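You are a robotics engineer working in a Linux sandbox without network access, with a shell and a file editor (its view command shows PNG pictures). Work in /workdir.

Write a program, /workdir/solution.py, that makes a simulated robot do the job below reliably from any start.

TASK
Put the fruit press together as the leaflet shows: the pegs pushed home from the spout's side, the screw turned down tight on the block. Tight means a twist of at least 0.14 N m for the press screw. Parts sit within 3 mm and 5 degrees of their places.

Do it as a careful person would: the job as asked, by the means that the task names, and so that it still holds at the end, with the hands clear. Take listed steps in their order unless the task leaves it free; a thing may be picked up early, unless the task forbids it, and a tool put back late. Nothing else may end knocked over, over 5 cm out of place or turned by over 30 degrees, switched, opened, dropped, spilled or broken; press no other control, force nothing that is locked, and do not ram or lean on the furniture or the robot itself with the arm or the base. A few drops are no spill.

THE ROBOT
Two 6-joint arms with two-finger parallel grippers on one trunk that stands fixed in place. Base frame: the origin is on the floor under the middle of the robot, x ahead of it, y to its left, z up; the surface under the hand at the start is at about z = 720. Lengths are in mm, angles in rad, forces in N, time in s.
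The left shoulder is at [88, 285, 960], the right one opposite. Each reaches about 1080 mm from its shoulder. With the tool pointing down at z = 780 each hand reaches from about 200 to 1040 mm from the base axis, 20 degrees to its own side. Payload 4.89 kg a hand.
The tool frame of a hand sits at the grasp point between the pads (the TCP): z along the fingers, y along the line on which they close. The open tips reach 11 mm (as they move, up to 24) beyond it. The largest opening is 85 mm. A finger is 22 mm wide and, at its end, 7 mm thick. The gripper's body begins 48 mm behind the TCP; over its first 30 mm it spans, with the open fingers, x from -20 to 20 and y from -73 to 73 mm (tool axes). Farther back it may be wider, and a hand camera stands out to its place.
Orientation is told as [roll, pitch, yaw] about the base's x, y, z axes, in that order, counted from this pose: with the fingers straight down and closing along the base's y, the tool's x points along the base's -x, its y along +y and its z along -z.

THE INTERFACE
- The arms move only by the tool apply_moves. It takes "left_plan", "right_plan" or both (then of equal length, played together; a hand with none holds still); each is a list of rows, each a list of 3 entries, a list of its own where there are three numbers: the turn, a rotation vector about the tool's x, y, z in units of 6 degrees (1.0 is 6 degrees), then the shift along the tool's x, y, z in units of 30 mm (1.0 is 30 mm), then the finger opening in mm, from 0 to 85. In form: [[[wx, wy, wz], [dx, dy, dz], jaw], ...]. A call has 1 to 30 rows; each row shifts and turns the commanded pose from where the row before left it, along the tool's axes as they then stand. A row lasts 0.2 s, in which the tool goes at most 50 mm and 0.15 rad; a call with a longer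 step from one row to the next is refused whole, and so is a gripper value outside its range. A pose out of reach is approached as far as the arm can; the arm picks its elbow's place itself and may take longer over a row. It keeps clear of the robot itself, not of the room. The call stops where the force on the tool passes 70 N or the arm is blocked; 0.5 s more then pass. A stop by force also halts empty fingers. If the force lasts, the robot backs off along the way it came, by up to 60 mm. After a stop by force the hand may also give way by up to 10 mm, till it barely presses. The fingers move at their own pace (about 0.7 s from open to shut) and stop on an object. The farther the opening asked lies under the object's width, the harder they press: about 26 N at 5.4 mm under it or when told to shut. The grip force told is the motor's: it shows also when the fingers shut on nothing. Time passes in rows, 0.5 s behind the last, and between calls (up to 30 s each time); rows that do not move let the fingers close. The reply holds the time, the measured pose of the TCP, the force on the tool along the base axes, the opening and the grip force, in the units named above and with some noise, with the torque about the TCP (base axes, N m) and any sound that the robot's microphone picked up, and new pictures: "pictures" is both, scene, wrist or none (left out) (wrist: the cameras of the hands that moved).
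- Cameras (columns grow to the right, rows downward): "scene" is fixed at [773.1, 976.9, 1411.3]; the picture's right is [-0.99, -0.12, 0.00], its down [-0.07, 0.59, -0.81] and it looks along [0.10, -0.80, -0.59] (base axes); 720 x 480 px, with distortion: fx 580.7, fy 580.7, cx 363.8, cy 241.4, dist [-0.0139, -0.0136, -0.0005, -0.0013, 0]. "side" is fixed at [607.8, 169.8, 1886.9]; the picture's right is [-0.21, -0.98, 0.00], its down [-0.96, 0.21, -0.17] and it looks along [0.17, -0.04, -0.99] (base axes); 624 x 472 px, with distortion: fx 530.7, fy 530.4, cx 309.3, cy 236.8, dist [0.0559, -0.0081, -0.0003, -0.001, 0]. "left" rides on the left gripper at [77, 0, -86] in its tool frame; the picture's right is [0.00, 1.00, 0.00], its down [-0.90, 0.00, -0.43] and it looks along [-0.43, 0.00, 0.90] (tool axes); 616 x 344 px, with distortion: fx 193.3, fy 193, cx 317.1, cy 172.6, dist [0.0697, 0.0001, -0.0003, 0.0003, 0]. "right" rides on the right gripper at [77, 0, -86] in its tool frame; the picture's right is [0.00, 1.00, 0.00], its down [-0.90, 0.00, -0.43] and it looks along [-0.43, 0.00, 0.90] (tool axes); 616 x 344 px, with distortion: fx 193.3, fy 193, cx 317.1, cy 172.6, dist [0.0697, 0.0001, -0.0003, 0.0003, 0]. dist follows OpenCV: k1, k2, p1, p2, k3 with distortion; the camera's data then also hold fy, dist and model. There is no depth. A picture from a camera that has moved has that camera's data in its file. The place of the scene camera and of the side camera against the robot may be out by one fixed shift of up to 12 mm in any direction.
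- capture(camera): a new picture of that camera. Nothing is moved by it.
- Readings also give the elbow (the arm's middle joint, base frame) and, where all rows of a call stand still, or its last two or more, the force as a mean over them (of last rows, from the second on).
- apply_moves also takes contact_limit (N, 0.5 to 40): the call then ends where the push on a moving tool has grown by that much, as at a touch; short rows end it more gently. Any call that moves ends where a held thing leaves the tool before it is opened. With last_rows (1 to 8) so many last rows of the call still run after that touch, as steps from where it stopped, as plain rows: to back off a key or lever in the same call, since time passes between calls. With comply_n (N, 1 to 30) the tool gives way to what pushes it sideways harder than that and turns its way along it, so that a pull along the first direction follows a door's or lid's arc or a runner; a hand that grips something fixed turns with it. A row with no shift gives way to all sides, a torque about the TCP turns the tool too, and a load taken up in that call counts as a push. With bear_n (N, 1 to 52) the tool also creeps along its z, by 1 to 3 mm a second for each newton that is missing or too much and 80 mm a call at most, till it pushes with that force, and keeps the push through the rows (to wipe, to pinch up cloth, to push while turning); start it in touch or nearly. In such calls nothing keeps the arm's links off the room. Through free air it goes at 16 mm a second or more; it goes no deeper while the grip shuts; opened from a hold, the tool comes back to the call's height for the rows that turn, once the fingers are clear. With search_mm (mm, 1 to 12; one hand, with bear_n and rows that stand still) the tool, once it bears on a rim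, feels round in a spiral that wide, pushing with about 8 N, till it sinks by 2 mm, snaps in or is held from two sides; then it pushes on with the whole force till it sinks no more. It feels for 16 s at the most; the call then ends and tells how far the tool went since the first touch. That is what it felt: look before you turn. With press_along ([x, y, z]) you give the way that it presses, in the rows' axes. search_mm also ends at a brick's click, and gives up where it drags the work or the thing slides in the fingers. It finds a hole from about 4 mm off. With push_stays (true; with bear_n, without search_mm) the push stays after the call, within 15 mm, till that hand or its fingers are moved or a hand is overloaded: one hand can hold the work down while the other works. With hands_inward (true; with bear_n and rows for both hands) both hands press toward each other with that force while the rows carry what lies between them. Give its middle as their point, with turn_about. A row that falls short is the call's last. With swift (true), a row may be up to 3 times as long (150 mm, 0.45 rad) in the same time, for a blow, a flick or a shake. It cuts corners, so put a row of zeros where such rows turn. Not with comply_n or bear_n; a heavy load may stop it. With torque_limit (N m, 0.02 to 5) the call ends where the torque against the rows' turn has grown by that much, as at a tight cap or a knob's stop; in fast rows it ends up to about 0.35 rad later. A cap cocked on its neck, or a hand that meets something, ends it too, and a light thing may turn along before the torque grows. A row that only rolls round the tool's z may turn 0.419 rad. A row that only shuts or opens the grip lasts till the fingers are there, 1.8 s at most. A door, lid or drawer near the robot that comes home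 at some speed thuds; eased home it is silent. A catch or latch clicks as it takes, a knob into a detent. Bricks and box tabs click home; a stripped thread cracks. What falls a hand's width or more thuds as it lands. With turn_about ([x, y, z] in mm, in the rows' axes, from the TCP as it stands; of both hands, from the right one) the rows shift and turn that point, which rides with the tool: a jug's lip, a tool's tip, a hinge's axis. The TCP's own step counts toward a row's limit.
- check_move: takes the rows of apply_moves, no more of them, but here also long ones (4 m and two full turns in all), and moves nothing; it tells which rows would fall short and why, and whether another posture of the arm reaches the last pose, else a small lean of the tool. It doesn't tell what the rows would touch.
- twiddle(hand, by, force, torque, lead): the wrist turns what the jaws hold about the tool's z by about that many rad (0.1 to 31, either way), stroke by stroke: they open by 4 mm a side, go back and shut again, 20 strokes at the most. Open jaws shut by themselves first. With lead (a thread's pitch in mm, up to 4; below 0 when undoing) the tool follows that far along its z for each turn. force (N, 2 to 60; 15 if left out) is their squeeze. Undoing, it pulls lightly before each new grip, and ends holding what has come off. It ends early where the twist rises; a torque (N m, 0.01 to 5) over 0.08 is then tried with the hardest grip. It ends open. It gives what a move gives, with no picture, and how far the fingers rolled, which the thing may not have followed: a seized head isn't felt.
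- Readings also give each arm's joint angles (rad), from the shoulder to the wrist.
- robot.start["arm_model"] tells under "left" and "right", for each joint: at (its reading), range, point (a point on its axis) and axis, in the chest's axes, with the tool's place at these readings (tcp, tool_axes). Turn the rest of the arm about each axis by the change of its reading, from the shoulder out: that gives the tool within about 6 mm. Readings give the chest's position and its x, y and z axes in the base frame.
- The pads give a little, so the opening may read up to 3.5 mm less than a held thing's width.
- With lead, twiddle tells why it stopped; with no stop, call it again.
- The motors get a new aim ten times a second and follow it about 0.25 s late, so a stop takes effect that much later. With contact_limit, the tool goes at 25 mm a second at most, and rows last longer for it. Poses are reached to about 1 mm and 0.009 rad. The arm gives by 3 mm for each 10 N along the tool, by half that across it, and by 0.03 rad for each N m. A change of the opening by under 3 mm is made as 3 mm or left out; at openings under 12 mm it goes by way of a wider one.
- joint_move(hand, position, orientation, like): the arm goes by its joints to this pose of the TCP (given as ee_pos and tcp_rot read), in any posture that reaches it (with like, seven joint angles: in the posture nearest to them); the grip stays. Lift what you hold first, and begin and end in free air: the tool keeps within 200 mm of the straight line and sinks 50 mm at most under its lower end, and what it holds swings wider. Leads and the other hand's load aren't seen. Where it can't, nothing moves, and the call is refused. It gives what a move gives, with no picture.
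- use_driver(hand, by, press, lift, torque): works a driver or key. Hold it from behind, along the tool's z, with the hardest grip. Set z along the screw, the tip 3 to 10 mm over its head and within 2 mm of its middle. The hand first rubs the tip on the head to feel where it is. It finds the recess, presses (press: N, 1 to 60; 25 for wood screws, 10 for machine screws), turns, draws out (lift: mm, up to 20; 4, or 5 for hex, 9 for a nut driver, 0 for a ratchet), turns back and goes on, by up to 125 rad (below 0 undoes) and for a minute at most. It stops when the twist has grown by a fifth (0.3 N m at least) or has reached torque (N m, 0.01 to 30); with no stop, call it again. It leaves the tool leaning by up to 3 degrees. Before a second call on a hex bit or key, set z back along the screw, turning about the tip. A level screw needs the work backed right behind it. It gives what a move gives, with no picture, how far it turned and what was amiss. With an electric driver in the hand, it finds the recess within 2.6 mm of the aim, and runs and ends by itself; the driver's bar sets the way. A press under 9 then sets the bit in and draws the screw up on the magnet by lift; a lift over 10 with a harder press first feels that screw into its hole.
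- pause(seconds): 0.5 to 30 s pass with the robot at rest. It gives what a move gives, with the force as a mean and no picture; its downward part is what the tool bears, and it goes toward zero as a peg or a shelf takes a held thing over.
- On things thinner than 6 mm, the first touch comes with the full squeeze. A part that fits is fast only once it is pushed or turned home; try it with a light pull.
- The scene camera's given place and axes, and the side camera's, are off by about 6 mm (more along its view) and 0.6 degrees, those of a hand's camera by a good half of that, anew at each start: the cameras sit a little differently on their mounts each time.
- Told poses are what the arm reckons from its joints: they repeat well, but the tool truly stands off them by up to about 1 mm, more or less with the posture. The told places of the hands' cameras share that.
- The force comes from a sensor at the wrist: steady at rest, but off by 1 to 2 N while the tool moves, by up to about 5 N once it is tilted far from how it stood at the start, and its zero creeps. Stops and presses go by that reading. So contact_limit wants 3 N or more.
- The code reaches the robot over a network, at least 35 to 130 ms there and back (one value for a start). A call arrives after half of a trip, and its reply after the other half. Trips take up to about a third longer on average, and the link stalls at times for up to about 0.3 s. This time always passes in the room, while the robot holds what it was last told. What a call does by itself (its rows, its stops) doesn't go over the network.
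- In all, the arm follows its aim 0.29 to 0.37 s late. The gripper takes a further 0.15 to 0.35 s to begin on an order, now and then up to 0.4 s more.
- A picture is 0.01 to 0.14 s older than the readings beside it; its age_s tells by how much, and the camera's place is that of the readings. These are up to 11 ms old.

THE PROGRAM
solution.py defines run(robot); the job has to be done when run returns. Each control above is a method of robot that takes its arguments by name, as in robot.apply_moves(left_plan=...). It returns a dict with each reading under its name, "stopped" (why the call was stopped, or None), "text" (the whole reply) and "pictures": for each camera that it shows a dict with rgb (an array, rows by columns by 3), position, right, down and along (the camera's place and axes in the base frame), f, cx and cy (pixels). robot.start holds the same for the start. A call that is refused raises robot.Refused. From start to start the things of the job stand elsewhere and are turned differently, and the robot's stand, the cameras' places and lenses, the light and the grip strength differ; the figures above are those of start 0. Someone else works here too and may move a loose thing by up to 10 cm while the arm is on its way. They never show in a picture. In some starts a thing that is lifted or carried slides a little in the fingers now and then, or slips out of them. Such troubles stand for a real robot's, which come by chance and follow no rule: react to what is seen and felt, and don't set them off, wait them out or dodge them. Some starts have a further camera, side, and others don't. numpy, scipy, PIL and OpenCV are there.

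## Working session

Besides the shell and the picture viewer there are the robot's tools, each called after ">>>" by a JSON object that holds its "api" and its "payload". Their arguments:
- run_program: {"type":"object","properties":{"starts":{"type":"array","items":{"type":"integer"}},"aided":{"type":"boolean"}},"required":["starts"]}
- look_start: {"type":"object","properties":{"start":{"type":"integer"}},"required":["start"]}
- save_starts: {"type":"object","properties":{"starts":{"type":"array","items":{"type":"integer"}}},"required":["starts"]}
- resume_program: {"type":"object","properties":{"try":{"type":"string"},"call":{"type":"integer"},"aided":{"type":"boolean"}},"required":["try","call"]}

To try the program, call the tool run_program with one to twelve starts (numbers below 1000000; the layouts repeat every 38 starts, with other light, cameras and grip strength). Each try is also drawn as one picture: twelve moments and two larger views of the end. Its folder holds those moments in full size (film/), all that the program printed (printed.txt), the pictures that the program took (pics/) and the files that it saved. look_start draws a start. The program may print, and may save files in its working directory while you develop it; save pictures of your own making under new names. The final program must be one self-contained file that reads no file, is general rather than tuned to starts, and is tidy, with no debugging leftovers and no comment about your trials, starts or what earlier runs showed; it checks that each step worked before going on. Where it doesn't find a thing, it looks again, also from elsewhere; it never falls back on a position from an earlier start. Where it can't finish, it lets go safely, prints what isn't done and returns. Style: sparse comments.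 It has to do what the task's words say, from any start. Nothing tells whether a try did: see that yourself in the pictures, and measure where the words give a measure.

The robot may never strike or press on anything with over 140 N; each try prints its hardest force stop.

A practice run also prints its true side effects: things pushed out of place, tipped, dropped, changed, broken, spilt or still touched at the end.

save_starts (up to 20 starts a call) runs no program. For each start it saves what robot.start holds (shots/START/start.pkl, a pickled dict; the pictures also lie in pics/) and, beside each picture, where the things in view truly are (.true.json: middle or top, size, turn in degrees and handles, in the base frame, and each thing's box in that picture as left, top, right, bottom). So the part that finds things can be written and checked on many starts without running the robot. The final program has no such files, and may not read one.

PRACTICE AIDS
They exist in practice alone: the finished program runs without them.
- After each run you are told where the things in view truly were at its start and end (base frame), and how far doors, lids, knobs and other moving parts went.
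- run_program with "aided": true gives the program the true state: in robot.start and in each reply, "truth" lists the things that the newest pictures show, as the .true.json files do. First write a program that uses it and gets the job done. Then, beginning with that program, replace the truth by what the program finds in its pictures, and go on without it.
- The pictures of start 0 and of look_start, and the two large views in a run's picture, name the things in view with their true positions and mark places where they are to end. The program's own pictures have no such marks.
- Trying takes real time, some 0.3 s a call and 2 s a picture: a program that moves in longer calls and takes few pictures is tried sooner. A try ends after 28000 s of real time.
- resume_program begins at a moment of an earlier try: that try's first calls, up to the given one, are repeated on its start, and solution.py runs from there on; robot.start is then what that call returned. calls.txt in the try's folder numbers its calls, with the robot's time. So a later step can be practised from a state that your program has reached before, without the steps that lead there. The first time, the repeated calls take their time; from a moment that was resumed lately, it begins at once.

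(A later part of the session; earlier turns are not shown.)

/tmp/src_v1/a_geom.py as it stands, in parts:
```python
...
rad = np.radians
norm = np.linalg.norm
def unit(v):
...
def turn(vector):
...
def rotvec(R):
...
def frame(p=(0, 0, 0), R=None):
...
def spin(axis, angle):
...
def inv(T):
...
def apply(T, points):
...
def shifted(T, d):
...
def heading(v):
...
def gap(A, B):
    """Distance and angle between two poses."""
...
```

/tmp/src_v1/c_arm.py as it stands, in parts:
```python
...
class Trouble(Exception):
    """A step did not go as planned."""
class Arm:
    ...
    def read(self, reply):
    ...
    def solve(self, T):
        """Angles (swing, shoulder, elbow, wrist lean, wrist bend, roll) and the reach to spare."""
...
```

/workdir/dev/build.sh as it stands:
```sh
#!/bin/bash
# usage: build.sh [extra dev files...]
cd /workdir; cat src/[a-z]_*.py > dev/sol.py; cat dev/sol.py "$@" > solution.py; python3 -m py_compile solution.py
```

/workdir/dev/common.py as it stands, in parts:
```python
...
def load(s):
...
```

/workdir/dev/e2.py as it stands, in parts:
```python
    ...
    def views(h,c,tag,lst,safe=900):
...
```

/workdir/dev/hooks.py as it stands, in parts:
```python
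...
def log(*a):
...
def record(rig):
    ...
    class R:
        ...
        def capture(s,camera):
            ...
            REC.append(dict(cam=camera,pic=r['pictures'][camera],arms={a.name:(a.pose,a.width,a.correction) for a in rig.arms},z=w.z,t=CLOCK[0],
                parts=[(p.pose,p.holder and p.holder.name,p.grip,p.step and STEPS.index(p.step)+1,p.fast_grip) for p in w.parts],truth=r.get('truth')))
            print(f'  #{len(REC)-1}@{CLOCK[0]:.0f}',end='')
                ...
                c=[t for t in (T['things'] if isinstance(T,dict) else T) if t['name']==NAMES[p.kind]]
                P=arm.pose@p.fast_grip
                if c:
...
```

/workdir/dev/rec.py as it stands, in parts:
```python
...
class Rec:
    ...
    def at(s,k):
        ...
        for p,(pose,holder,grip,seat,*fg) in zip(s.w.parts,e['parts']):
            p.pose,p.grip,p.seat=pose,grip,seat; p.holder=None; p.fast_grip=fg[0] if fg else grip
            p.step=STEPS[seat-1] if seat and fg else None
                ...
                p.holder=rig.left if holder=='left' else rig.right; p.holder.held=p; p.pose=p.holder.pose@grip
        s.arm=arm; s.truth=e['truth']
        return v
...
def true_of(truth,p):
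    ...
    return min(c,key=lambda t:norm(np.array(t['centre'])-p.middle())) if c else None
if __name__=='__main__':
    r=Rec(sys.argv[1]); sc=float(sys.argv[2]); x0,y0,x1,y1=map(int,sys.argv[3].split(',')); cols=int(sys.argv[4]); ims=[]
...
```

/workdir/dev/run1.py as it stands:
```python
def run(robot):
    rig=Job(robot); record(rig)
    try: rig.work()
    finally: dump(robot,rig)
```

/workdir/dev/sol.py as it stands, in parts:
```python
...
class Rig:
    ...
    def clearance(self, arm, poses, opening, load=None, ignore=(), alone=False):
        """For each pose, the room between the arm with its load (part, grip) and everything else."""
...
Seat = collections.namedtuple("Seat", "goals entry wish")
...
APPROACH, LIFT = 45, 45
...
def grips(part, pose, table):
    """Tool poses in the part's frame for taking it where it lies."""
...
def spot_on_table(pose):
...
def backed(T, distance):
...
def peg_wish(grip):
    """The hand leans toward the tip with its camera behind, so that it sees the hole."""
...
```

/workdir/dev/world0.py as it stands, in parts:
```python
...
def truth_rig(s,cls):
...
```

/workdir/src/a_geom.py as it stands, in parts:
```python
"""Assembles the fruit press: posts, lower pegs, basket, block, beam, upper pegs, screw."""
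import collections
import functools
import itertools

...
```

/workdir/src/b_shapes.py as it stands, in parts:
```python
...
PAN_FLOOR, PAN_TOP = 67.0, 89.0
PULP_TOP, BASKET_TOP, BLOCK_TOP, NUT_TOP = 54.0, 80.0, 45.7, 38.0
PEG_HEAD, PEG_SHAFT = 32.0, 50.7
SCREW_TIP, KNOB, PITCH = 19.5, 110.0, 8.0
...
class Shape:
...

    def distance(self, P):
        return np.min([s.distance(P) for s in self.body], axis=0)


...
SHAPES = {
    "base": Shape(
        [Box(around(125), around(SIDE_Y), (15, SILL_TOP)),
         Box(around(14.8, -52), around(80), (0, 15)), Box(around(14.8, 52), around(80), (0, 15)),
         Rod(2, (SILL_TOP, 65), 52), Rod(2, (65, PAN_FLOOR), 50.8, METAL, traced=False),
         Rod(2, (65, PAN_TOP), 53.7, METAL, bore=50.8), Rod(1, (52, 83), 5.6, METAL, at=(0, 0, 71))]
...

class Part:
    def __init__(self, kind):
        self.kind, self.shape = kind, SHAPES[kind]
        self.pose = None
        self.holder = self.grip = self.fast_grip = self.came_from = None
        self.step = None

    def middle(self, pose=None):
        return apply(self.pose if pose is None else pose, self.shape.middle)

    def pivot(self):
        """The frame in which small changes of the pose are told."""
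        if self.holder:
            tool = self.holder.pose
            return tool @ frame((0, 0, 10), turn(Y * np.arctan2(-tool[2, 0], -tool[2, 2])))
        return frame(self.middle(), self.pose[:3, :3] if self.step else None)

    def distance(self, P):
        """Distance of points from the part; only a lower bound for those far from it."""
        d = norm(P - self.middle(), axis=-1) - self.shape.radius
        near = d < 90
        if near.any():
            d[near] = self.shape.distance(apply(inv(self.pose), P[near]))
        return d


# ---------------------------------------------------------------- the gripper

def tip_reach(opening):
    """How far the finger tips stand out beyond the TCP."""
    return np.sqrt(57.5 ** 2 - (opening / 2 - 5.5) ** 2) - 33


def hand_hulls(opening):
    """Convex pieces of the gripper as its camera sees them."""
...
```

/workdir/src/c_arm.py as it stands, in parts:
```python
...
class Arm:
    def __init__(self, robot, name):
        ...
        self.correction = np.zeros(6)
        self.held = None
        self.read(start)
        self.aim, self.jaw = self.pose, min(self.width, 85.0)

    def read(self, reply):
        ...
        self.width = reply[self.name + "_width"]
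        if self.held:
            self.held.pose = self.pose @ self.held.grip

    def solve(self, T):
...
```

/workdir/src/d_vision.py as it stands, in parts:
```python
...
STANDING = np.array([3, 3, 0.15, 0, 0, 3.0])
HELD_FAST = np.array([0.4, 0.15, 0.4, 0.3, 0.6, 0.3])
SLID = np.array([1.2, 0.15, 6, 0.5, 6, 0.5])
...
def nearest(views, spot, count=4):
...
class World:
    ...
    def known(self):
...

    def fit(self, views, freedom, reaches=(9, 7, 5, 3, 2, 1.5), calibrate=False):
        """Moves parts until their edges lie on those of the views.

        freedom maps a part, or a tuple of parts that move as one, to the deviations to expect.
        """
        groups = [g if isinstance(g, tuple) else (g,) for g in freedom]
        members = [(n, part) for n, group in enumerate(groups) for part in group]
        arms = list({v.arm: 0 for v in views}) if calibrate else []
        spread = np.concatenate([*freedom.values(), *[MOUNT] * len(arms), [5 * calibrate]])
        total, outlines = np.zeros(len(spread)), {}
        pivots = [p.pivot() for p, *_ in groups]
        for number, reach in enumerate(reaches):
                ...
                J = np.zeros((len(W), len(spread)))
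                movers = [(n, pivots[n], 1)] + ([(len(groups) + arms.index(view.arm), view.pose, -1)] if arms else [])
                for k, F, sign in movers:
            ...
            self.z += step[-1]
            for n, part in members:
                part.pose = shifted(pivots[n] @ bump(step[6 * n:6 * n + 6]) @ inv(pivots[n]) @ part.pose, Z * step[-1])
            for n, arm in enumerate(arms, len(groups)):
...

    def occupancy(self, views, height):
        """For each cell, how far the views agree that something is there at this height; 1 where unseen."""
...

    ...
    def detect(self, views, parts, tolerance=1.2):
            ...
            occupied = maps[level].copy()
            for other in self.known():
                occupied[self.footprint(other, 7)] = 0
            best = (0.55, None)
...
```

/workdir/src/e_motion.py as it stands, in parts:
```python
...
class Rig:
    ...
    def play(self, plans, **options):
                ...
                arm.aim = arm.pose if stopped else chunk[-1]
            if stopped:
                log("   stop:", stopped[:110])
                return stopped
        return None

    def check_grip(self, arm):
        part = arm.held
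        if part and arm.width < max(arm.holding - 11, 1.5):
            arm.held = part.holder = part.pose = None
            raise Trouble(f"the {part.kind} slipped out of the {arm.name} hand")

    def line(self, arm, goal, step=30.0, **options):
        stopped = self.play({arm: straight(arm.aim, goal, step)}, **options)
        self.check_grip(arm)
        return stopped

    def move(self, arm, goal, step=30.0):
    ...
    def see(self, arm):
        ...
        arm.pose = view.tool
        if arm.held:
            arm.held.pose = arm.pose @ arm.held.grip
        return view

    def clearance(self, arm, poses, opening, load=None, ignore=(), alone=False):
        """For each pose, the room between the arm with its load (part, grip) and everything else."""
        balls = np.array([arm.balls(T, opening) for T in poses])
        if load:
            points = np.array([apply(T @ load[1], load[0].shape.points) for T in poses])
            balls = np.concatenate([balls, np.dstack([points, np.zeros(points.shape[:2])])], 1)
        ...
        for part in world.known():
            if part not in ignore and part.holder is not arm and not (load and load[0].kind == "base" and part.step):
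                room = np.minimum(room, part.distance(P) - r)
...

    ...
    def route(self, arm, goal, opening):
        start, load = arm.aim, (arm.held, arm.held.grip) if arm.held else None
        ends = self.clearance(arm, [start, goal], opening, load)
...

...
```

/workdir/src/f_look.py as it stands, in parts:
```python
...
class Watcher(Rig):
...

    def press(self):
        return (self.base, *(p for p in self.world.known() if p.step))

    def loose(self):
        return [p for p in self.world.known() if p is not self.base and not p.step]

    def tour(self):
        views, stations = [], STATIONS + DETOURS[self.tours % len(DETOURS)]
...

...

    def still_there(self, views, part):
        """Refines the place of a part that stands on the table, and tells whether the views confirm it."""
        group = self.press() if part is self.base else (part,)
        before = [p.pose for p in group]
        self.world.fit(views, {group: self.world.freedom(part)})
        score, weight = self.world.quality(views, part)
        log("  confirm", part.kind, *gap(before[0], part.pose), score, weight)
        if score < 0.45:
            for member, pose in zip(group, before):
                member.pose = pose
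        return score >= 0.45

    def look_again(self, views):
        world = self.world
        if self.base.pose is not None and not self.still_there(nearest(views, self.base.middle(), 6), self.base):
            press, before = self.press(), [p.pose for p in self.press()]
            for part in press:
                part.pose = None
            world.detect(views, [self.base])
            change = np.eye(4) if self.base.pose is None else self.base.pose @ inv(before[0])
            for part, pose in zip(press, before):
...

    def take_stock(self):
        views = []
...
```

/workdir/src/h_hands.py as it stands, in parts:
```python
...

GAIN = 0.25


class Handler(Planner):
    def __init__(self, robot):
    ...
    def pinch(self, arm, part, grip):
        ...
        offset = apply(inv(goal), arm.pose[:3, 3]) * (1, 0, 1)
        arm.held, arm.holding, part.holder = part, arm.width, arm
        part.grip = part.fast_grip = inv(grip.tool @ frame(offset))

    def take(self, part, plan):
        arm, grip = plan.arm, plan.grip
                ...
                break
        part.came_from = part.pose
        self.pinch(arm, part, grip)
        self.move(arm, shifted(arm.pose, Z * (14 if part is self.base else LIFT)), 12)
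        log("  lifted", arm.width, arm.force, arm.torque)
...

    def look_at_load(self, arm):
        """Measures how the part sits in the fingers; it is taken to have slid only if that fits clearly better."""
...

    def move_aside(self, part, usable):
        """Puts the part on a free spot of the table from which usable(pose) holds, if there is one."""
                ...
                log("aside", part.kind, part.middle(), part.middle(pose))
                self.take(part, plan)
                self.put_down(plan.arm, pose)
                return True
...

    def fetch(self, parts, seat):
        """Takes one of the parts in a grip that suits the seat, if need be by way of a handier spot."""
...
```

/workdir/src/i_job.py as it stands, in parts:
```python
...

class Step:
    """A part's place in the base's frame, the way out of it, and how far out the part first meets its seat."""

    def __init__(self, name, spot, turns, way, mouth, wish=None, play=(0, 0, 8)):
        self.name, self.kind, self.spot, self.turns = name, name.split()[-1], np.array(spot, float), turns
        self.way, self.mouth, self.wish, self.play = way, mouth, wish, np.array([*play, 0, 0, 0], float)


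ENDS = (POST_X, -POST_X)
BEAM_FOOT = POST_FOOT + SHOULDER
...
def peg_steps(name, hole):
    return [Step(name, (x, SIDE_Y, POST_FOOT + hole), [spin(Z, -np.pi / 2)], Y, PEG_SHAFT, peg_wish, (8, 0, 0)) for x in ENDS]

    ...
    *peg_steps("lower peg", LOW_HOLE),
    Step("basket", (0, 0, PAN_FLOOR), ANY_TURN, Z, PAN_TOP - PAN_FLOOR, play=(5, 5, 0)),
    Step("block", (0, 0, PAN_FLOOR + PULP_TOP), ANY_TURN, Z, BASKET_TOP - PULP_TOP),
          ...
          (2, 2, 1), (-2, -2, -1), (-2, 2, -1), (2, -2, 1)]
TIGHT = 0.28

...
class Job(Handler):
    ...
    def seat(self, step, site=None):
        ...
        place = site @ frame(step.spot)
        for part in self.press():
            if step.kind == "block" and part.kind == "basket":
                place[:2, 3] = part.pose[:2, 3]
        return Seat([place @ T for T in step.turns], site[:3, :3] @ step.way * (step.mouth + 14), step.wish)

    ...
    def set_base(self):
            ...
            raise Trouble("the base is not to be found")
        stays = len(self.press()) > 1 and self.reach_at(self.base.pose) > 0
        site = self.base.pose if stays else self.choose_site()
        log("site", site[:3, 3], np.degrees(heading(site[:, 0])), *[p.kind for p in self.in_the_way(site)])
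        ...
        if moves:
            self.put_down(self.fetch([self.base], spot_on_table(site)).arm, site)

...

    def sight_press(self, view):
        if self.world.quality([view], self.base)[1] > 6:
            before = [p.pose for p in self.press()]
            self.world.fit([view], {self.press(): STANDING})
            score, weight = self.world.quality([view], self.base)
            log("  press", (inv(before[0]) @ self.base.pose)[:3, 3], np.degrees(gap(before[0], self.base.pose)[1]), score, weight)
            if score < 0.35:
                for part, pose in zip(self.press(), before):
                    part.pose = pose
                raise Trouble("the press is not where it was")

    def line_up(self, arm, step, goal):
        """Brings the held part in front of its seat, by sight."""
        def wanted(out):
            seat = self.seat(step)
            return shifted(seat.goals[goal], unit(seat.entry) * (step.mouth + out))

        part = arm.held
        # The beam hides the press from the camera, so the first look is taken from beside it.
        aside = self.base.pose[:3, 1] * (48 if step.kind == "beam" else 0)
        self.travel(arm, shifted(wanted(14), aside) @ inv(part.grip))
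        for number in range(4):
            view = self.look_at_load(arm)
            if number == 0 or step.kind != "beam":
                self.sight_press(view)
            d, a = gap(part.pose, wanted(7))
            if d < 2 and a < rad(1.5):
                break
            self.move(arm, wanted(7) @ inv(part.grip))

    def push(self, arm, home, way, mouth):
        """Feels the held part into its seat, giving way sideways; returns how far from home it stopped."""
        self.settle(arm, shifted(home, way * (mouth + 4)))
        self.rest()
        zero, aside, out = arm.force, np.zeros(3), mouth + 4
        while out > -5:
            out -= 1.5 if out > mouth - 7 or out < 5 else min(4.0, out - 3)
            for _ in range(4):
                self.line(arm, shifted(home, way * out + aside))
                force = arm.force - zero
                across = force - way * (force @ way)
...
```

```bash
cd /workdir && rm -rf /tmp/src_v2 && cp -r src /tmp/src_v2 && python3 - <<'E'
def edit(path,*pairs):
    s=open(path).read()
    for a,b in pairs:
        if isinstance(a,tuple):
            i=s.index(a[0]); j=s.index(a[1],i) if a[1] else len(s); s=s[:i]+b+s[j:]
        else:
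            assert s.count(a)>=1,(path,a); s=s.replace(a,b)
    open(path,'w').write(s)

edit('src/a_geom.py',("import collections\n","import collections\nimport contextlib\n"))
edit('src/b_shapes.py',(("class Part:","    def distance(self, P):\n        \"\"\"Distance of points"),'''class Part:
    """A part lies loose, or it has a carrier: the arm that holds it or, once fitted by a step, the base."""

    def __init__(self, kind):
        self.kind, self.shape = kind, SHAPES[kind]
        self.local = self.carrier = self.step = None

    @property
    def pose(self):
        if self.carrier is None:
            return self.local
        return None if self.carrier.pose is None else self.carrier.pose @ self.local

    @pose.setter
    def pose(self, T):
        self.local = T if self.carrier is None else inv(self.carrier.pose) @ T

    def hand_over(self, carrier, pose, step=None):
        self.carrier, self.step = carrier, step
        self.pose = pose

    def middle(self, pose=None):
        return apply(self.pose if pose is None else pose, self.shape.middle)

    def pivot(self):
        """The frame in which small changes of the pose are told; in a hand its z points down between the pads."""
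        if self.step:
            return frame(self.middle(), self.carrier.pose[:3, :3])
        if self.carrier:
            tool = self.carrier.pose
            return tool @ frame((0, 0, 10), turn(Y * np.arctan2(-tool[2, 0], -tool[2, 2])))
        return frame(self.middle())

'''))
edit('src/c_arm.py',('''        if self.held:
            self.held.pose = self.pose @ self.held.grip
''',''),("        self.held = None\n","        self.held = self.held_width = self.held_grip = self.held_from = None\n"))
edit('src/d_vision.py',(('    def fit(self, views, freedom,','        arms = list('),'''    def fit(self, views, freedom, reaches=(9, 7, 5, 3, 2, 1.5), calibrate=False):
        """Moves parts, with what they carry, until their edges lie on those of the views.

        freedom maps each part to the deviations to expect.
        """
        parts = list(freedom)
        members = [(n, p) for n, part in enumerate(parts) for p in self.parts if part in (p, p.carrier)]
'''),("[p.pivot() for p, *_ in groups]","[p.pivot() for p in parts]"),("len(groups)","len(parts)"),
("            for n, part in members:\n                part.pose = shifted","            for n, part in enumerate(parts):\n                part.pose = shifted"),
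('''    def occupancy(self''','''    def rival(self, view, part, starts, freedom):
        """The best of the fits from these starts, and by how much the view prefers it to the present pose."""
        present, fits = part.pose, []
        for part.pose in starts:
            self.fit([view], {part: freedom}, (7, 5, 4, 3, 2, 2, 1.5))
            pose = part.pose
            fits.append((pose, self.prefers(view, part, pose, present)))
        part.pose = present
        return max(fits, key=lambda entry: entry[1])

    def occupancy(self'''),
("            for other in self.known():\n                occupied[self.footprint(other, 7)] = 0","            for other in self.known():\n                occupied[self.footprint(other, 7)] = 0"))
edit('src/e_motion.py',(('            if stopped:\n                log(','    def line('),'''            if stopped:
                log("   stop:", stopped[:110])
                if "left the tool" in stopped:
                    self.rest(1.0)
                return stopped
        return None

    def check_grip(self, arm):
        part = arm.held
        if part and arm.width < max(arm.held_width - 11, 1.5):
            log("  slip at", arm.pose[:3, 3], arm.held_from[:3, 3])
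            arm.held = None
            part.hand_over(None, None)
            raise Trouble(f"the {part.kind} slipped out of the {arm.name} hand")

'''),('''        if arm.held:
            arm.held.pose = arm.pose @ arm.held.grip
''',''),
('''            if part not in ignore and part.holder is not arm and not (load and load[0].kind == "base" and part.step):''',
'''            if part not in ignore and not (load and load[0] in (part, part.carrier)):'''),
("load = arm.aim, (arm.held, arm.held.grip) if arm.held else None","load = arm.aim, arm.held"),
("apply(T @ load[1], load[0].shape.points)","apply(T @ load.local, load.shape.points)"),
("load[0] in (part, part.carrier)","load in (part, part.carrier)"),
("with its load (part, grip) and","with its load and"))
edit('src/f_look.py',(('    def press(self):','    def tour('),'''    def loose(self):
        return [p for p in self.world.known() if p is not self.base and not p.carrier]

'''),(('    def still_there(','    def take_stock'),'''    def still_there(self, views, part):
        """Refines the place of a part that stands on the table, and tells whether the views confirm it."""
        before = part.pose
        self.world.fit(views, {part: self.world.freedom(part)})
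        score, weight = self.world.quality(views, part)
        log("  confirm", part.kind, *gap(before, part.pose), score, weight)
        if score < 0.45:
            part.pose = before
        return score >= 0.45

    def look_again(self, views):
        world, site = self.world, self.base.pose
        for part in [p for p in world.known() if not p.carrier]:
            if not self.still_there(nearest(views, part.middle(), 6 if part is self.base else 4), part):
                part.pose = None
        world.detect(views, [p for p in world.parts if p.pose is None and not p.carrier])
        if self.base.pose is None and any(p.step for p in world.parts):
            self.base.pose = site

'''))
edit('src/h_hands.py',("GAIN = 0.25\n\n\n",""),
(("        arm.held, arm.holding, part.holder","    def take("),'''        part.hand_over(arm, arm.pose @ inv(grip.tool @ frame(offset)))
        arm.held, arm.held_width, arm.held_grip = part, arm.width, part.local

'''),
("    def take(self, part, plan):","    def take(self, part, plan, lift=LIFT):"),
("        part.came_from = part.pose\n","        arm.held_from = part.pose\n"),
("Z * (14 if part is self.base else LIFT)","Z * lift"),
(("    def look_at_load(","    def move_aside"),'''    def look_at_load(self, arm, proof=0.25):
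        """Measures how the part sits in the fingers; it is taken to have slid only if that fits clearly better."""
        part, view = arm.held, self.see(arm)
        part.local = arm.held_grip
        fast, pivot = part.pose, part.pivot()
        self.world.fit([view], {part: HELD_FAST}, (3, 2, 2, 1.5))
        slides = [frame(Z * sunk, turn(Y * tilt)) for sunk, tilt in ((0, 0), (8, 0), (2, -0.1), (2, 0.1))]
        slid, gain = self.world.rival(view, part, [pivot @ T @ inv(pivot) @ fast for T in slides], SLID)
        if gain > proof:
            part.pose = slid
            arm.held_grip = part.local
        log("  in hand", part.kind, (part.middle() - part.middle(fast)) @ arm.pose[:3, :3],
            np.degrees(rotvec(part.pose[:3, :3] @ fast[:3, :3].T) @ arm.pose[:3, :3]), gain,
            (part.middle(slid) - part.middle(fast)) @ arm.pose[:3, :3])
        return view

    def let_go(self, arm):
        arm.held.hand_over(None, arm.held.pose)
        arm.held, arm.aim = None, arm.pose
        self.set_jaw(arm, arm.width + 12)
        self.move(arm, backed(arm.pose, 35), 15)

    def put_down(self, arm, pose):
        part = arm.held
        self.travel(arm, shifted(pose, Z * 20) @ inv(part.local))
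        self.look_at_load(arm)
        self.settle(arm, shifted(pose, Z * 14) @ inv(part.local))
        left = self.feel(arm, shifted(pose, Z * -6) @ inv(part.local), 4, 1.5)
        log("  down", left, arm.force)
        self.let_go(arm)
        part.pose = self.world.rested(part)
        self.confirm(arm, part)

'''),
("    def fetch(self, parts, seat):","    def fetch(self, parts, seat, lift=LIFT):"),
("                self.take(part, plan)\n                return plan","                self.take(part, plan, lift)\n                return plan"))

edit('src/i_job.py',
(("class Step:","ENDS = "),'''class Step:
    """A part's place in the base's frame, the way out of it, and how far out the part first meets its seat."""

    def __init__(self, name, spot, turns, way, mouth, wish=None):
        self.name, self.kind, self.spot, self.turns = name, name.split()[-1], np.array(spot, float), turns
        self.way, self.mouth, self.wish = way, mouth, wish


'''),
("PEG_SHAFT, peg_wish, (8, 0, 0))","PEG_SHAFT, peg_wish)"),(", play=(5, 5, 0))",")"),
("TIGHT = 0.28","TIGHT = 0.235\nOFF_PLACE = 2.2"),
('''        for part in self.press():
            if step.kind == "block" and part.kind == "basket":''','''        for part in self.world.known():
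            if step.kind == "block" and part.kind == "basket" and part.step:'''),
('''        stays = len(self.press()) > 1 and self.reach_at(self.base.pose) > 0
''','''        stays = self.fitted(STEPS[0]) and (self.reach_at(self.base.pose) > 0 or self.fitted(STEPS[4]))
'''),
("self.fetch([self.base], spot_on_table(site))","self.fetch([self.base], spot_on_table(site), 14)"),
(("    def sight_press(",None),'''    def sight_press(self, view):
        if self.world.quality([view], self.base)[1] > 6:
            before = self.base.pose
            self.world.fit([view], {self.base: STANDING})
            score, weight = self.world.quality([view], self.base)
            log("  press", (inv(before) @ self.base.pose)[:3, 3], np.degrees(gap(before, self.base.pose)[1]), score, weight)
            if score < 0.35:
                self.base.pose = before
                raise Trouble("the press is not where it was")

    def line_up(self, arm, step, goal, proof):
        """Brings the held part in front of its seat, by sight."""
        def wanted(out):
            seat = self.seat(step)
            return shifted(seat.goals[goal], unit(seat.entry) * (step.mouth + out))

        part = arm.held
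        # The beam hides the press from the camera, so the first look is taken from beside it.
        aside = self.base.pose[:3, 1] * (48 if step.kind == "beam" else 0)
        self.travel(arm, shifted(wanted(14), aside) @ inv(part.local))
        for number in range(4):
            view = self.look_at_load(arm, proof)
            if number == 0 or step.kind != "beam":
                self.sight_press(view)
            d, a = gap(part.pose, wanted(7))
            if d < 2 and a < rad(1.5):
                break
            self.move(arm, wanted(7) @ inv(part.local))

    def push(self, arm, home, way, mouth):
        """Feels its way toward home, giving way sideways; returns how far from home it stopped."""
        self.settle(arm, shifted(home, way * (mouth + 4)))
        self.rest()
        zero, aside, out = arm.force, np.zeros(3), mouth + 4
        while out > -3.5:
            out -= 1.5 if out > mouth - 7 or out < 5 else min(4.0, out - 3)
            for _ in range(4):
                self.line(arm, shifted(home, way * out + aside))
                force = arm.force - zero
                across = force - way * (force @ way)
                if norm(across) < 1.8:
                    break
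                aside = aside + across * min(0.2, 0.8 / norm(across))
            if force @ way > 2.2:
                break
        left = (arm.pose - home)[:3, 3] @ way
        log("  push", out, left, force, aside)
        return left

    def insert(self, arm, step, goal):
        """Tries till the held part is well inside its seat; returns how far from home it stopped."""
        for number, (a, b, twist) in enumerate(SEARCH):
            self.line_up(arm, step, goal, 0.12 if number else 0.25)
            seat = self.seat(step)
            way, along = unit(seat.entry), self.base.pose[:3, 0]
            place = seat.goals[goal]
            place = frame(place[:3, 3] + along * a + np.cross(way, along) * b, turn(way * rad(twist)) @ place[:3, :3])
            home = place @ inv(arm.held.local)
            left = self.push(arm, home, way, step.mouth)
            if left < (22 if step.kind == "peg" else min(step.mouth - 10, 15)):
                return left
            self.move(arm, shifted(home, way * (step.mouth + 8)), 10)
        raise Trouble(f"the {step.name} does not go in")

    def misfit(self, arm, part):
        """Looks at a fitted part; returns how far it is from its place."""
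        view, step = self.see(arm), part.step
        self.sight_press(view)
        seat = self.seat(step)
        part.pose = place = min(seat.goals, key=lambda T: gap(T, part.pose)[1])
        starts = [shifted(place, unit(seat.entry) * out) for out in range(0, int(step.mouth) - 12, 8)]
        play = (5, 5, 1) if step.kind == "basket" else step.way * 8
        pose, gain = self.world.rival(view, part, starts, np.r_[play, 0, 0, 0])
        if gain > 0.1:
            part.pose = pose
        score, weight = self.world.quality([view], part)
        log("  misfit", part.kind, (pose - place)[:3, 3] @ self.base.pose[:3, :3], gain, score, weight)
        return gap(place, part.pose)[0]

    def see_peg_home(self, peg, felt=0.0):
        """Looks at a fitted peg and, while it stands out, pushes it on with the shut finger tips."""
        def touching():
            place = self.seat(peg.step).goals[0]
            axes = pointing(heading(place[:, 0]), rad(22))
            return frame(apply(place, -X * PEG_HEAD), axes) @ frame((11, 0, -tip_reach(0)))

        way = self.base.pose[:3, 1]
        arm = max(self.arms, key=lambda a: (min(a.slack(touching()), 10), -gap(a.pose, touching())[0]))
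        self.park(self.other(arm))
        for last in (False, False, True):
            self.travel(arm, backed(shifted(touching(), way * -22), 40), 30)
            out = max(self.misfit(arm, peg), felt)
            if out < OFF_PLACE or last:
                return
            self.travel(arm, shifted(touching(), way * (out + 10)), 0)
            felt = self.push(arm, touching(), way, out + 4)
            self.move(arm, shifted(arm.pose, way * 10))

    def fit_part(self, step):
        parts, lift = [p for p in self.loose() if p.kind == step.kind], LIFT
        if not parts:
            raise Trouble(f"the {step.name} is not to be found")
        for last in (False, False, True):
            _, arm, _, goal = self.fetch(parts, self.seat(step), lift)
            part = arm.held
            left = self.insert(arm, step, goal)
            self.let_go(arm)
            part.hand_over(self.base, self.seat(step).goals[goal], step)
            if step.kind == "peg":
                return self.see_peg_home(part, left)
            if self.misfit(arm, part) < OFF_PLACE + (step.kind != "basket") * 2 or last:
                return
            part.hand_over(None, part.pose)
            parts, lift = [part], step.mouth + 10

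    # ------------------------------------------------------------ the screw

    def tighten(self):
        screw = self.fitted(STEPS[-1])
        arm = max(self.arms, key=lambda a: a.slack(self.base.pose @ frame((0, 0, 355), pointing(-np.pi / 2))))
        self.park(self.other(arm))

        def over(height=0.0):
            """The hand at the knob, rolled back as far as it goes, with the pads along two of the knob's sides."""
            T = frame(apply(screw.pose, Z * (KNOB + tip_reach(50) - 12 + height)), pointing(heading(screw.pose[:, 1])))
            return T @ spin(Z, np.ceil((arm.solve(T)[0][5] - rad(165)) / rad(60)) * rad(60))

        self.travel(arm, over(35), 72)
        log("  over", np.degrees(arm.solve(arm.pose)[0]))
        self.sight_press(self.see(arm))
        try:
            for _ in range(12):
                back = arm.solve(over())[0][5] - arm.solve(arm.aim)[0][5]
                self.play({arm: [arm.aim @ spin(Z, -a) for a in np.linspace(0, back, 2 + int(abs(back) / 0.35))[1:]]})
                if self.feel(arm, over(), 8, 5) > 4:
                    raise Trouble("the fingers met something above the knob")
                self.rest()
                zero = arm.torque[2]
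                self.set_jaw(arm, 0)
                log("  knob", arm.width, arm.force, screw.local[:3, 3])
                if arm.width < 40:
                    raise Trouble("the knob was not caught")
                self.tight = self.stroke(arm, screw, zero)
                if self.tight:
                    return
                self.set_jaw(arm, 72)
            raise Trouble("the screw does not get tight")
        finally:
            self.set_jaw(arm, 72)
            self.move(arm, backed(arm.pose, 35), 15)

    def stroke(self, arm, screw, zero):
        """Turns the screw by 240 degrees, in small steps when it nears the block; tells whether it is tight."""
        turned, stopped = 0, None
        while turned < 240:
            spare = screw.local[2, 3] - (PAN_FLOOR + PULP_TOP + BLOCK_TOP)
            gentle = spare < 5.5 or arm.torque[2] - zero > 0.12 or stopped
            rows, angle = (1, 4) if gentle else (int(min(6, (240 - turned) / 10, (spare - 5) * 4.5)) or 1, 10)
            plan = [[[0, 0, angle / 6], [0, 0, 0], 0]] * rows
            before = arm.pose
            reply = self.robot.apply_moves(pictures="none", bear_n=4, torque_limit=0.3, **{arm.name + "_plan": plan})
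            stopped = self.note(reply)["stopped"]
            arm.aim = arm.pose
            roll = rotvec(before[:3, :3].T @ arm.pose[:3, :3])[2]
            screw.pose = screw.pose @ frame(Z * -PITCH * roll / (2 * np.pi), turn(-Z * roll))
            turned += rows * angle
            log("   turn", turned, spare, arm.pose[2, 3] - self.world.z, f"{arm.torque[2] - zero:.3f}", arm.force, (stopped or "")[:60])
            if gentle and (arm.torque[2] - zero > TIGHT or stopped and "torque" in stopped):
                if spare > 9:
                    raise Trouble("the screw binds above the block")
                return True
        return False

    # ------------------------------------------------------------ the whole

    def free_hands(self):
        for arm in self.arms:
            if arm.held:
                self.put_down(arm, arm.held_from)

    def assemble(self):
        self.free_hands()
        self.take_stock()
        self.set_base()
        for step in STEPS:
            if not self.fitted(step):
                self.fit_part(step)
        if not self.tight:
            self.tighten()
        for step in STEPS[::-1]:
            if step.kind == "peg":
                self.see_peg_home(self.fitted(step))

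    def withdraw(self):
        """Sets down what is still held and takes both hands away."""
        for arm in self.arms:
            with contextlib.suppress(Trouble, self.robot.Refused):
                if arm.held:
                    self.put_down(arm, arm.held_from)
            with contextlib.suppress(Trouble, self.robot.Refused):
                if arm.held:
                    self.feel(arm, shifted(arm.pose, Z * (self.world.z - arm.pose[2, 3])), 5, 3)
                    self.let_go(arm)
                self.park(arm)

    def missing(self):
        """What is not done."""
        def off(step):
            part = self.fitted(step)
            return not part or step.kind != "screw" and gap(part.pose, self.seat(step).goals[0])[0] > 3

        return [step.name for step in STEPS if off(step)] + ["tightening"] * (not self.tight)

    def work(self):
        for _ in range(8):
            try:
                self.assemble()
                break
            except (Trouble, self.robot.Refused) as trouble:
                print("Setback:", trouble)
        self.withdraw()
        print("Not done: " + ", ".join(self.missing()) if self.missing() else "The press is put together.")
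'''))
# dev tools
edit('dev/hooks.py',("(p.pose,p.holder and p.holder.name,p.grip,p.step and STEPS.index(p.step)+1,p.fast_grip)","(p.pose,getattr(p.carrier,'name',None),p.local,p.step and STEPS.index(p.step)+1,getattr(p.carrier,'held_grip',None))"),
("P=arm.pose@p.fast_grip","P=arm.pose@arm.held_grip"))
edit('dev/rec.py',(("            p.pose,p.grip,p.seat=","        s.arm=arm"),'''            p.seat=seat; p.hand_over(None,pose)
            if holder:
                a=rig.left if holder=='left' else rig.right; a.held=p; p.hand_over(a,a.pose@grip); a.held_grip=fg[0] if fg else grip
            elif seat and fg: p.hand_over(rig.base,pose,STEPS[seat-1])
'''))
E
cat > dev/t_misfit.py <<'E'
from rec import *
for run in sys.argv[1:]:
    r=Rec(run); had=set()
    for k,e in enumerate(r.R):
        now={i for i,p in enumerate(e['parts']) if p[3]}
        new=now-had; had=now
        if not new: continue
        v=r.at(k); p=r.w.parts[new.pop()]; r.rig.see=lambda a:v; out=[]; sol.log=lambda *a:out.append(a)
        try: d=r.rig.misfit(r.arm,p)
        except Trouble as t: print(run,k,p.kind,t); continue
        t=true_of(r.truth,p); place=min(r.rig.seat(p.step).goals,key=lambda T:gap(T,p.pose)[1])
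        true=(t['centre']-p.middle(place))@r.rig.base.pose[:3,:3] if t else np.zeros(3)*np.nan
        o=out[-1]; print(run[4:],k,p.kind,'true',np.round(true).astype(int),'est',np.round(o[2],1),f'gain {o[3]:.2f} q {o[4]:.2f}/{o[5]:.0f} -> {d:.1f}')
    del r
E
dev/build.sh dev/hooks.py dev/run1.py && cd dev && OMP_NUM_THREADS=1 python3 t_misfit.py 012_start{0,4,7,9,13,21} 2>&1 | sort -k3,3 -s | sed 's/start//'
```

```text
0 62 basket true [ 0 -1  0] est [-0.1  0.2 -0.1] gain 0.00 q 0.78/12 -> 0.0
4 63 basket true [ 0 -1  0] est [-0.3 -0.4 -0.1] gain 0.00 q 0.86/12 -> 0.0
7 91 basket true [0 0 0] est [ 0.3 -0.6 -0.6] gain 0.00 q 0.86/13 -> 0.0
9 96 basket true [ 0  1 -1] est [ 0.3 -0.4  0.1] gain 0.00 q 0.64/14 -> 0.0
13 64 basket true [0 0 0] est [-0.6  0.  -0.1] gain 0.00 q 0.60/12 -> 0.0
21 76 basket true [0 0 1] est [-0.6 -0.2 -0.1] gain 0.00 q 0.80/11 -> 0.0
0 89 beam true [0 1 0] est [0.  0.  0.1] gain 0.00 q 0.81/25 -> 0.0
4 76 beam true [0 0 0] est [-0.  -0.  -0.1] gain 0.00 q 0.78/24 -> 0.0
7 103 beam true [0 0 0] est [-0.  0. -0.] gain 0.00 q 0.82/25 -> 0.0
9 106 beam true [1 0 0] est [-0.  -0.   0.7] gain 0.00 q 0.78/25 -> 0.0
13 80 beam true [ 1 -1  0] est [-0.  -0.  -0.1] gain 0.00 q 0.74/25 -> 0.0
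21 109 beam true [1 0 1] est [ 0.  -0.   0.4] gain 0.00 q 0.84/21 -> 0.0
0 82 block true [-1  2  1] est [0. 0. 1.] gain 0.00 q 0.29/3 -> 0.0
4 70 block true [0 2 1] est [-0.  0.  0.] gain 0.00 q 0.08/5 -> 0.0
7 96 block true [2 0 1] est [-0.   0.   3.8] gain 0.25 q 0.70/5 -> 3.8
9 101 block true [0 1 1] est [-0.  -0.   2.2] gain 0.21 q 0.14/4 -> 2.2
13 69 block true [0 0 1] est [0. 0. 2.] gain 0.05 q 0.32/6 -> 0.0
21 89 block true [0 3 3] est [ 0. -0.  2.] gain 0.09 q 0.39/5 -> 0.0
0 40 peg true [ 0 -1 -1] est [-0.   1.1  0. ] gain 0.00 q 0.83/11 -> 0.0
0 57 peg true [ 0 -1  0] est [0. 1. 0.] gain 0.00 q 0.94/10 -> 0.0
0 100 peg true [-1  6 -1] est [-0.   8.4  0. ] gain 0.14 q 0.26/12 -> 8.4
0 109 peg true [ 3 18 -1] est [ 0.  23.9  0. ] gain 0.12 q 0.27/14 -> 23.9
4 34 peg true [-1 -1  0] est [-0.   0.8  0. ] gain 0.00 q 0.76/10 -> 0.0
012_4 44 peg the press is not where it was
4 81 peg true [-1 -1  0] est [-0.  -0.2  0. ] gain 0.00 q 0.83/9 -> 0.0
4 87 peg true [-1  0  0] est [0.  0.6 0. ] gain 0.00 q 0.88/9 -> 0.0
7 79 peg true [ 0 -1  0] est [-0.   0.9  0. ] gain 0.00 q 0.71/11 -> 0.0
7 84 peg true [ 0 -1  0] est [0.  0.6 0. ] gain 0.00 q 0.82/11 -> 0.0
7 108 peg true [ 0 -1 -1] est [-0.   0.2  0. ] gain 0.00 q 0.81/10 -> 0.0
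7 121 peg true [-1 11  0] est [-0.  12.8  0. ] gain 0.35 q 0.63/12 -> 12.8
9 84 peg true [ 1 -1 -1] est [-0.   1.1  0. ] gain 0.00 q 0.64/11 -> 0.0
9 91 peg true [ 0 -1 -1] est [0.  1.3 0. ] gain 0.00 q 0.74/10 -> 0.0
9 151 peg true [ 1 -1  0] est [-0.  -0.4  0. ] gain 0.00 q 0.74/10 -> 0.0
9 156 peg true [ 0 -1  0] est [ 0.  -0.2  0. ] gain 0.00 q 0.88/11 -> 0.0
13 54 peg true [-1 24 -2] est [0.  0.3 0. ] gain 0.00 q 0.18/9 -> 0.0
13 59 peg true [0 1 0] est [0.  1.1 0. ] gain 0.00 q 0.69/11 -> 0.0
13 85 peg true [-1 -1  0] est [-0.  -0.2  0. ] gain 0.00 q 0.94/10 -> 0.0
13 130 peg true [0 0 0] est [0.  0.6 0. ] gain 0.00 q 0.71/10 -> 0.0
21 51 peg true [0 0 0] est [0.  1.5 0. ] gain 0.16 q 0.77/10 -> 1.5
21 69 peg true [0 1 1] est [-0.   1.2  0. ] gain 0.00 q 0.69/10 -> 0.0
21 130 peg true [-1  9  1] est [ 0.  10.7  0. ] gain 0.23 q 0.41/13 -> 10.7
21 187 peg true [1 0 1] est [-0.  -0.3  0. ] gain 0.00 q 0.80/10 -> 0.0
0 30 post true [ 0 -1 -1] est [0.  0.  0.2] gain 0.00 q 1.00/4 -> 0.0
0 35 post true [ 0 -1  0] est [0.  0.  0.1] gain 0.00 q 1.00/5 -> 0.0
4 24 post true [0 0 0] est [0. 0. 0.] gain 0.00 q 1.00/2 -> 0.0
4 29 post true [0 0 0] est [0.  0.  0.1] gain 0.00 q 1.00/3 -> 0.0
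7 32 post true [ 0  0 -1] est [-0.  0.  0.] gain 0.00 q 1.00/6 -> 0.0
7 74 post true [0 0 0] est [ 0.  -0.   0.1] gain 0.00 q 1.00/6 -> 0.0
9 31 post true [ 1  0 -1] est [-0.  -0.  -0.1] gain 0.00 q 0.67/5 -> 0.0
9 38 post true [ 0  0 -1] est [0.  0.  0.6] gain 0.00 q 0.86/5 -> 0.0
13 34 post true [0 0 0] est [-0.  -0.   0.4] gain 0.00 q 0.79/4 -> 0.0
13 45 post true [ 0 -1  0] est [0.  0.  0.2] gain 0.00 q 0.96/5 -> 0.0
21 38 post true [0 0 0] est [-0.  -0.   0.3] gain 0.00 q 1.00/3 -> 0.0
21 46 post true [0 1 0] est [-0.   0.   0.1] gain 0.00 q 0.50/2 -> 0.0
0 114 screw true [0 0 1] est [0.  0.  0.7] gain 0.00 q 0.11/5 -> 0.0
4 92 screw true [-1  0  1] est [0.  0.  0.8] gain 0.00 q 0.17/5 -> 0.0
7 126 screw true [0 1 1] est [-0.   0.   0.6] gain 0.00 q 0.52/7 -> 0.0
9 163 screw true [0 0 1] est [-0.  0.  1.] gain 0.31 q 0.53/4 -> 1.0
13 135 screw true [0 1 1] est [0.  0.  0.8] gain 0.02 q 0.49/6 -> 0.0
21 196 screw true [0 1 2] est [-0.  -0.   0.3] gain 0.00 q 0.42/6 -> 0.0
```

```bash
cd /workdir && cat > dev/ed.py <<'E'
def edit(path,*pairs):
    path='/workdir/'+path; s=open(path).read()
    for a,b in pairs:
        if isinstance(a,tuple):
            i=s.index(a[0]); j=s.index(a[1],i) if a[1] else len(s); s=s[:i]+b+s[j:]
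        else:
            assert s.count(a)>=1,(path,a); s=s.replace(a,b)
    open(path,'w').write(s)
E
cd dev && python3 - <<'E'
from ed import edit
edit('src/i_job.py',
("        self.way, self.mouth, self.wish = way, mouth, wish\n","        self.way, self.mouth, self.wish = way, mouth, wish\n        self.leeway = 2.2 if self.kind in (\"peg\", \"basket\") else 6.0\n"),
("\nOFF_PLACE = 2.2",""),
(("        for part in self.world.known():\n            if step.kind == \"block\"","        return Seat("),""),
(("    def misfit(","    def fit_part("),'''    def misfit(self, arm, part):
        """Looks at a fitted part; returns how far it is from its place, and how well it is seen there."""
        view, step = self.see(arm), part.step
        self.sight_press(view)
        seat = self.seat(step)
        part.pose = place = min(seat.goals, key=lambda T: gap(T, part.pose)[1])
        starts = [shifted(place, unit(seat.entry) * out) for out in range(0, int(step.mouth) - 12, 8)]
        play = (5, 5, 1) if step.kind == "basket" else step.way * 8
        pose, gain = self.world.rival(view, part, starts, np.r_[play, 0, 0, 0])
        if gain > 0.1 and gap(place, pose)[0] > step.leeway:
            part.pose = pose
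        score, weight = self.world.quality([view], part)
        log("  misfit", part.kind, (pose - place)[:3, 3] @ self.base.pose[:3, :3], gain, score, weight)
        return gap(place, part.pose)[0], score

    def see_peg_home(self, peg, felt=0.0):
        """Looks at a fitted peg and, while it stands out, pushes it on with the shut finger tips."""
        def touching():
            place = self.seat(peg.step).goals[0]
            axes = pointing(heading(place[:, 0]), rad(22))
            return frame(apply(place, (-PEG_HEAD, 0, -2)), axes) @ frame((11, 0, -tip_reach(0)))

        way, step = self.base.pose[:3, 1], peg.step
        arm = max(self.arms, key=lambda a: (min(a.slack(touching()), 10), -gap(a.pose, touching())[0]))
        self.park(self.other(arm))
        for last in (False, False, True):
            self.travel(arm, backed(shifted(touching(), way * -22), 40), 30)
            out, score = self.misfit(arm, peg)
            out = max(out, felt) if score > 0.5 else 36
            if out < step.leeway or last:
                break
            self.travel(arm, shifted(touching(), way * (out + 10)), 0)
            felt = self.push(arm, touching(), way, out + 4)
            self.move(arm, shifted(arm.pose, way * 10))
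        if score < 0.3:
            peg.hand_over(None, None)
            raise Trouble(f"the {step.name} is not in its hole")

'''),
('''            if self.misfit(arm, part) < OFF_PLACE + (step.kind != "basket") * 2 or last:''','''            if self.misfit(arm, part)[0] < step.leeway or last:'''))
E
cat world0.py; cat > t_plan.py <<'E'
from world0 import *
out=[]
sol.log=lambda *a:None
class Dry(Job):
    def take(s,part,plan,lift=LIFT):
        arm=plan.arm; s.park(s.other(arm))
        s.travel(arm,backed(part.pose@plan.grip.tool,APPROACH),plan.grip.opening)
        arm.held_from=part.pose; s.go(arm,part.pose@plan.grip.tool); part.hand_over(arm,part.pose); arm.held=part
        s.go(arm,shifted(arm.pose,Z*lift)); arm.width=arm.jaw=arm.held_width=plan.grip.width
        lean=np.degrees(np.arccos(min(1,-arm.pose[2,2])))
        out.append(f'{part.kind[:4]}:{arm.name[0]}{plan.score:.0f}/{lean:.0f}')
    def go(s,arm,T): arm.pose=arm.aim=T
    def play(s,plans,**o):
        for a,p in plans.items(): s.go(a,p[-1]); a.width=a.jaw if not a.held else a.width; s.rows+=len(p)
    def drop(s,arm,pose):
        part=arm.held; s.go(arm,pose@inv(part.local)); arm.held=None; part.hand_over(None,pose); s.go(arm,backed(arm.pose,35))
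    def put_down(s,arm,pose):
        s.travel(arm,shifted(pose,Z*20)@inv(arm.held.local)); s.drop(arm,pose); out.append('(down)')
    def look_at_load(s,arm,*a): pass
    def sight_press(s,v): pass
    def see(s,a): pass
    def misfit(s,arm,p): return 0,1
    def push(s,arm,home,*a): s.go(arm,home); return 0
    def insert(s,arm,step,goal):
        s.line_up(arm,step,goal,0); s.goal=s.seat(step).goals[goal]; return 20
    def let_go(s,arm): s.drop(arm,s.goal)
    def take_stock(s): pass
    def tighten(s):
        arm = max(s.arms, key=lambda a: a.slack(s.base.pose @ frame((0, 0, 355), pointing(-np.pi / 2))))
        s.park(s.other(arm)); s.travel(arm,s.base.pose @ frame((0, 0, 355), pointing(-np.pi / 2)),72); s.tight=True
if __name__=='__main__':
  for n in map(int,sys.argv[1:]):
    rig,free,lf=truth_rig(n,Dry); out.clear(); rig.rows=0; t=time.process_time()
    try:
        rig.assemble()
        for a in rig.arms: rig.park(a)
        res='OK'
    except Trouble as e: res='FAIL '+str(e)
    o=' '.join(out).replace(' (down)','*')
    print(n,res,[p.kind for p in free] or '',np.round([*rig.base.pose[:2,3],np.degrees(heading(rig.base.pose[:,0]))]).astype(int),f'{time.process_time()-t:.0f}s',rig.rows,len(o.split()),o if os.environ.get('V') or res!='OK' else ' '.join(x for x in o.split() if '*' in x or int(x.split(':')[1][1:].split('/')[0])<22),flush=True)
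E
sed -i '1a import os' t_plan.py; cd .. && dev/build.sh dev/hooks.py dev/run1.py && cd dev && (OMP_NUM_THREADS=1 python3 t_plan.py $(seq 0 2 37) > /tmp/p0.txt 2>&1 & OMP_NUM_THREADS=1 python3 t_plan.py $(seq 1 2 37) > /tmp/p1.txt 2>&1; wait; sort -n /tmp/p0.txt /tmp/p1.txt)
```

```text
from off import *
def truth_rig(s,cls):
    rig=cls(FakeRobot(load(s))); w=rig.world
    T=truth(s); free=list(w.parts)
    for t in T:
        k,P=truth_pose(t)
        if k:
            c=[p for p in free if p.kind==k]
            if c: c[0].pose=P; free.remove(c[0])
    st=[t for t in T if t['name']=='screw block'][0]
    yaw=rad(-45 if s%38==13 else 0); d=np.array([np.cos(yaw),np.sin(yaw)]); n=np.array([-d[1],d[0]])
    rel=GRID-np.array(st['centre'][:2])
    w.table=w.ground=((rel@d>-170)&(rel@d<500)&(rel@n>-280)&(rel@n<960) if s%38==13 else (GRID[...,0]>570)&(GRID[...,0]<1250)&(abs(GRID[...,1]-60)<600))
    lf=[t for t in T if 'leaf' in t['name']]
    return rig,free,lf
0 OK  [840 140 105] 10s 1012 14 peg:l41/0* peg:l41/0* base:l45/0* peg:l38/22* peg:l15/22
1 OK  [ 705 -140   60] 10s 989 13 peg:l37/0* peg:r41/0* base:l48/0*
2 OK  [690  80  90] 14s 1263 17 peg:l41/0* peg:l41/0* base:l37/30* post:l42/0* post:l45/0* peg:l40/15* scre:r28/0*
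3 OK  [ 705 -100   60] 12s 1007 13 peg:r41/0* bloc:r48/0* base:l47/15*
4 OK  [795  80  90] 9s 843 11 base:l45/0*
5 OK  [795  40  90] 9s 753 11 base:l48/0*
6 OK  [705 -60  60] 17s 1187 15 peg:r41/0* bloc:r48/0* peg:l41/0* base:l46/0* scre:r46/15*
7 OK  [780  20  60] 11s 904 12 peg:r40/0* base:l47/0*
8 OK  [ 705 -120   60] 8s 970 13 peg:l40/0* peg:l40/0* base:l48/0*
9 OK  [819 128  81] 7s 773 10 
10 OK  [765  40  60] 9s 1022 14 peg:r35/0* peg:l39/0* peg:l41/0* base:l45/0*
11 OK  [780 -40  60] 13s 1048 14 peg:l39/0* peg:r41/0* bloc:r48/0* base:r41/30*
12 OK  [780  60  90] 9s 837 12 post:l41/15* base:l48/0*
13 OK  [ 750 -100  105] 13s 1309 16 peg:l41/0* peg:l33/0* base:r48/0* post:l44/15* post:l44/15* beam:l-4/45*
14 OK  [825 140  90] 8s 875 12 post:l46/0* base:l48/0*
15 OK  [825 100  75] 10s 832 12 post:l41/0* base:l48/0*
16 OK  [735 -80  60] 11s 1015 14 peg:l41/0* scre:r47/15* peg:l41/0* base:r43/30*
17 OK  [780 -40  75] 11s 932 14 peg:r40/0* post:l36/15* base:l48/0* scre:r27/0*
18 OK  [780 -40  90] 9s 832 12 peg:l41/0* base:l48/0*
19 OK  [810  80 105] 8s 961 13 post:l46/0* post:l46/0* base:r47/15*
20 OK  [795  80  75] 10s 891 12 post:l42/15* base:l45/0*
21 OK  [ 705 -120   60] 13s 1129 16 bloc:r48/0* peg:l40/0* peg:l36/0* peg:l41/0* base:r44/15* scre:r20/10*
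22 OK  [780  40  75] 8s 855 11 base:r47/0*
23 OK  [ 705 -100   60] 11s 961 14 peg:l40/0* peg:l34/0* peg:l35/15* base:l48/0*
24 OK  [705  60  60] 11s 1077 15 peg:l41/0* peg:l41/0* peg:r41/0* base:l46/0* peg:r37/0*
25 OK  [825 160  90] 8s 814 12 post:l38/15* base:l48/0*
26 OK  [810  80  75] 8s 825 11 base:l48/0*
27 OK  [810  80  75] 10s 959 12 post:l44/0* base:l45/0*
28 OK  [780  80  90] 9s 789 11 base:l48/0*
29 OK  [825 120 105] 12s 968 13 peg:l41/0* post:l45/0* base:l48/0*
30 OK  [ 720 -100   60] 12s 1050 16 peg:r41/0* peg:l35/15* peg:l41/0* base:r46/0* peg:r40/0* scre:r28/10*
31 OK  [690 180  90] 14s 1160 15 peg:l39/15* post:l46/0* base:r46/15* post:l32/0* scre:r26/18*
32 OK  [795 180 105] 11s 1046 15 peg:r40/15* post:l46/0* post:l46/0* base:l43/15* scre:r27/0*
33 OK  [705 120  60] 13s 1025 15 peg:l41/0* peg:l41/0* peg:l41/0* base:l48/0* peg:r24/0*
34 OK  [795  80  90] 10s 811 12 post:l45/0* base:l48/0*
35 OK  [690  80  90] 15s 1153 15 peg:l41/0* peg:r41/0* peg:r39/0* base:l48/0* post:l38/0*
36 OK  [810 140  90] 10s 869 12 post:l46/0* base:l47/0*
37 OK  [780  60  90] 12s 1000 14 post:l45/0* post:l45/0* base:r45/0* scre:r25/31*
```

```bash
cd /workdir/dev && cat > t_dbg.py <<'E'
from t_plan import *
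rig,free,lf=truth_rig(0,Dry); rig.rows=0
rig.set_base()
for st in STEPS[:3]: rig.fit_part(st)
seat=rig.seat(STEPS[3])
for p in rig.loose(): print(p.kind,np.round(apply(inv(rig.base.pose),p.middle())))
p=[p for p in rig.loose() if p.kind=='peg'][0]
for g in grips(p,p.pose,720):
    if peg_wish(g)<np.inf:
        T=seat.goals[0]@g.tool
        for arm in rig.arms:
            P=[T,shifted(T,seat.entry),backed(T,35)]
            print(round(peg_wish(g),1),arm.name,[round(arm.slack(x)) for x in P],rig.clearance(arm,P,g.opening-6,ignore=[p],alone=True).round(1),np.degrees(arm.solve(T)[0]).round())
E
OMP_NUM_THREADS=1 python3 t_dbg.py
```

```text
beam [ 300. -193.   19.]
basket [-181.  125.   40.]
stand [-306.  134.   20.]
block [-315.  239.   23.]
screw [-337.   -5.   17.]
peg [205. 131.   8.]
peg [ 73. 136.   8.]
peg [-77. 142.   8.]
3.5 left [47, 47, 47] [ 5.5  0.6 19.9] [-20.  57.  64.  78.  99.  34.]
3.5 right [54, 54, 54] [ 5.5  0.6 19.9] [23. 61. 57. 75. 92. -8.]
4.0 left [38, 37, 38] [ 7.2  0.8 26.5] [-23.  57.  73.  65. 108.  34.]
4.0 right [52, 51, 52] [ 7.2  0.8 26.5] [24. 59. 71. 60. 94. -8.]
0.0 left [43, 42, 43] [ 6.   0.2 24.1] [-21.  57.  69.  72. 103.  34.]
0.0 right [53, 53, 53] [ 6.   0.2 24.1] [23. 59. 64. 68. 93. -8.]
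```

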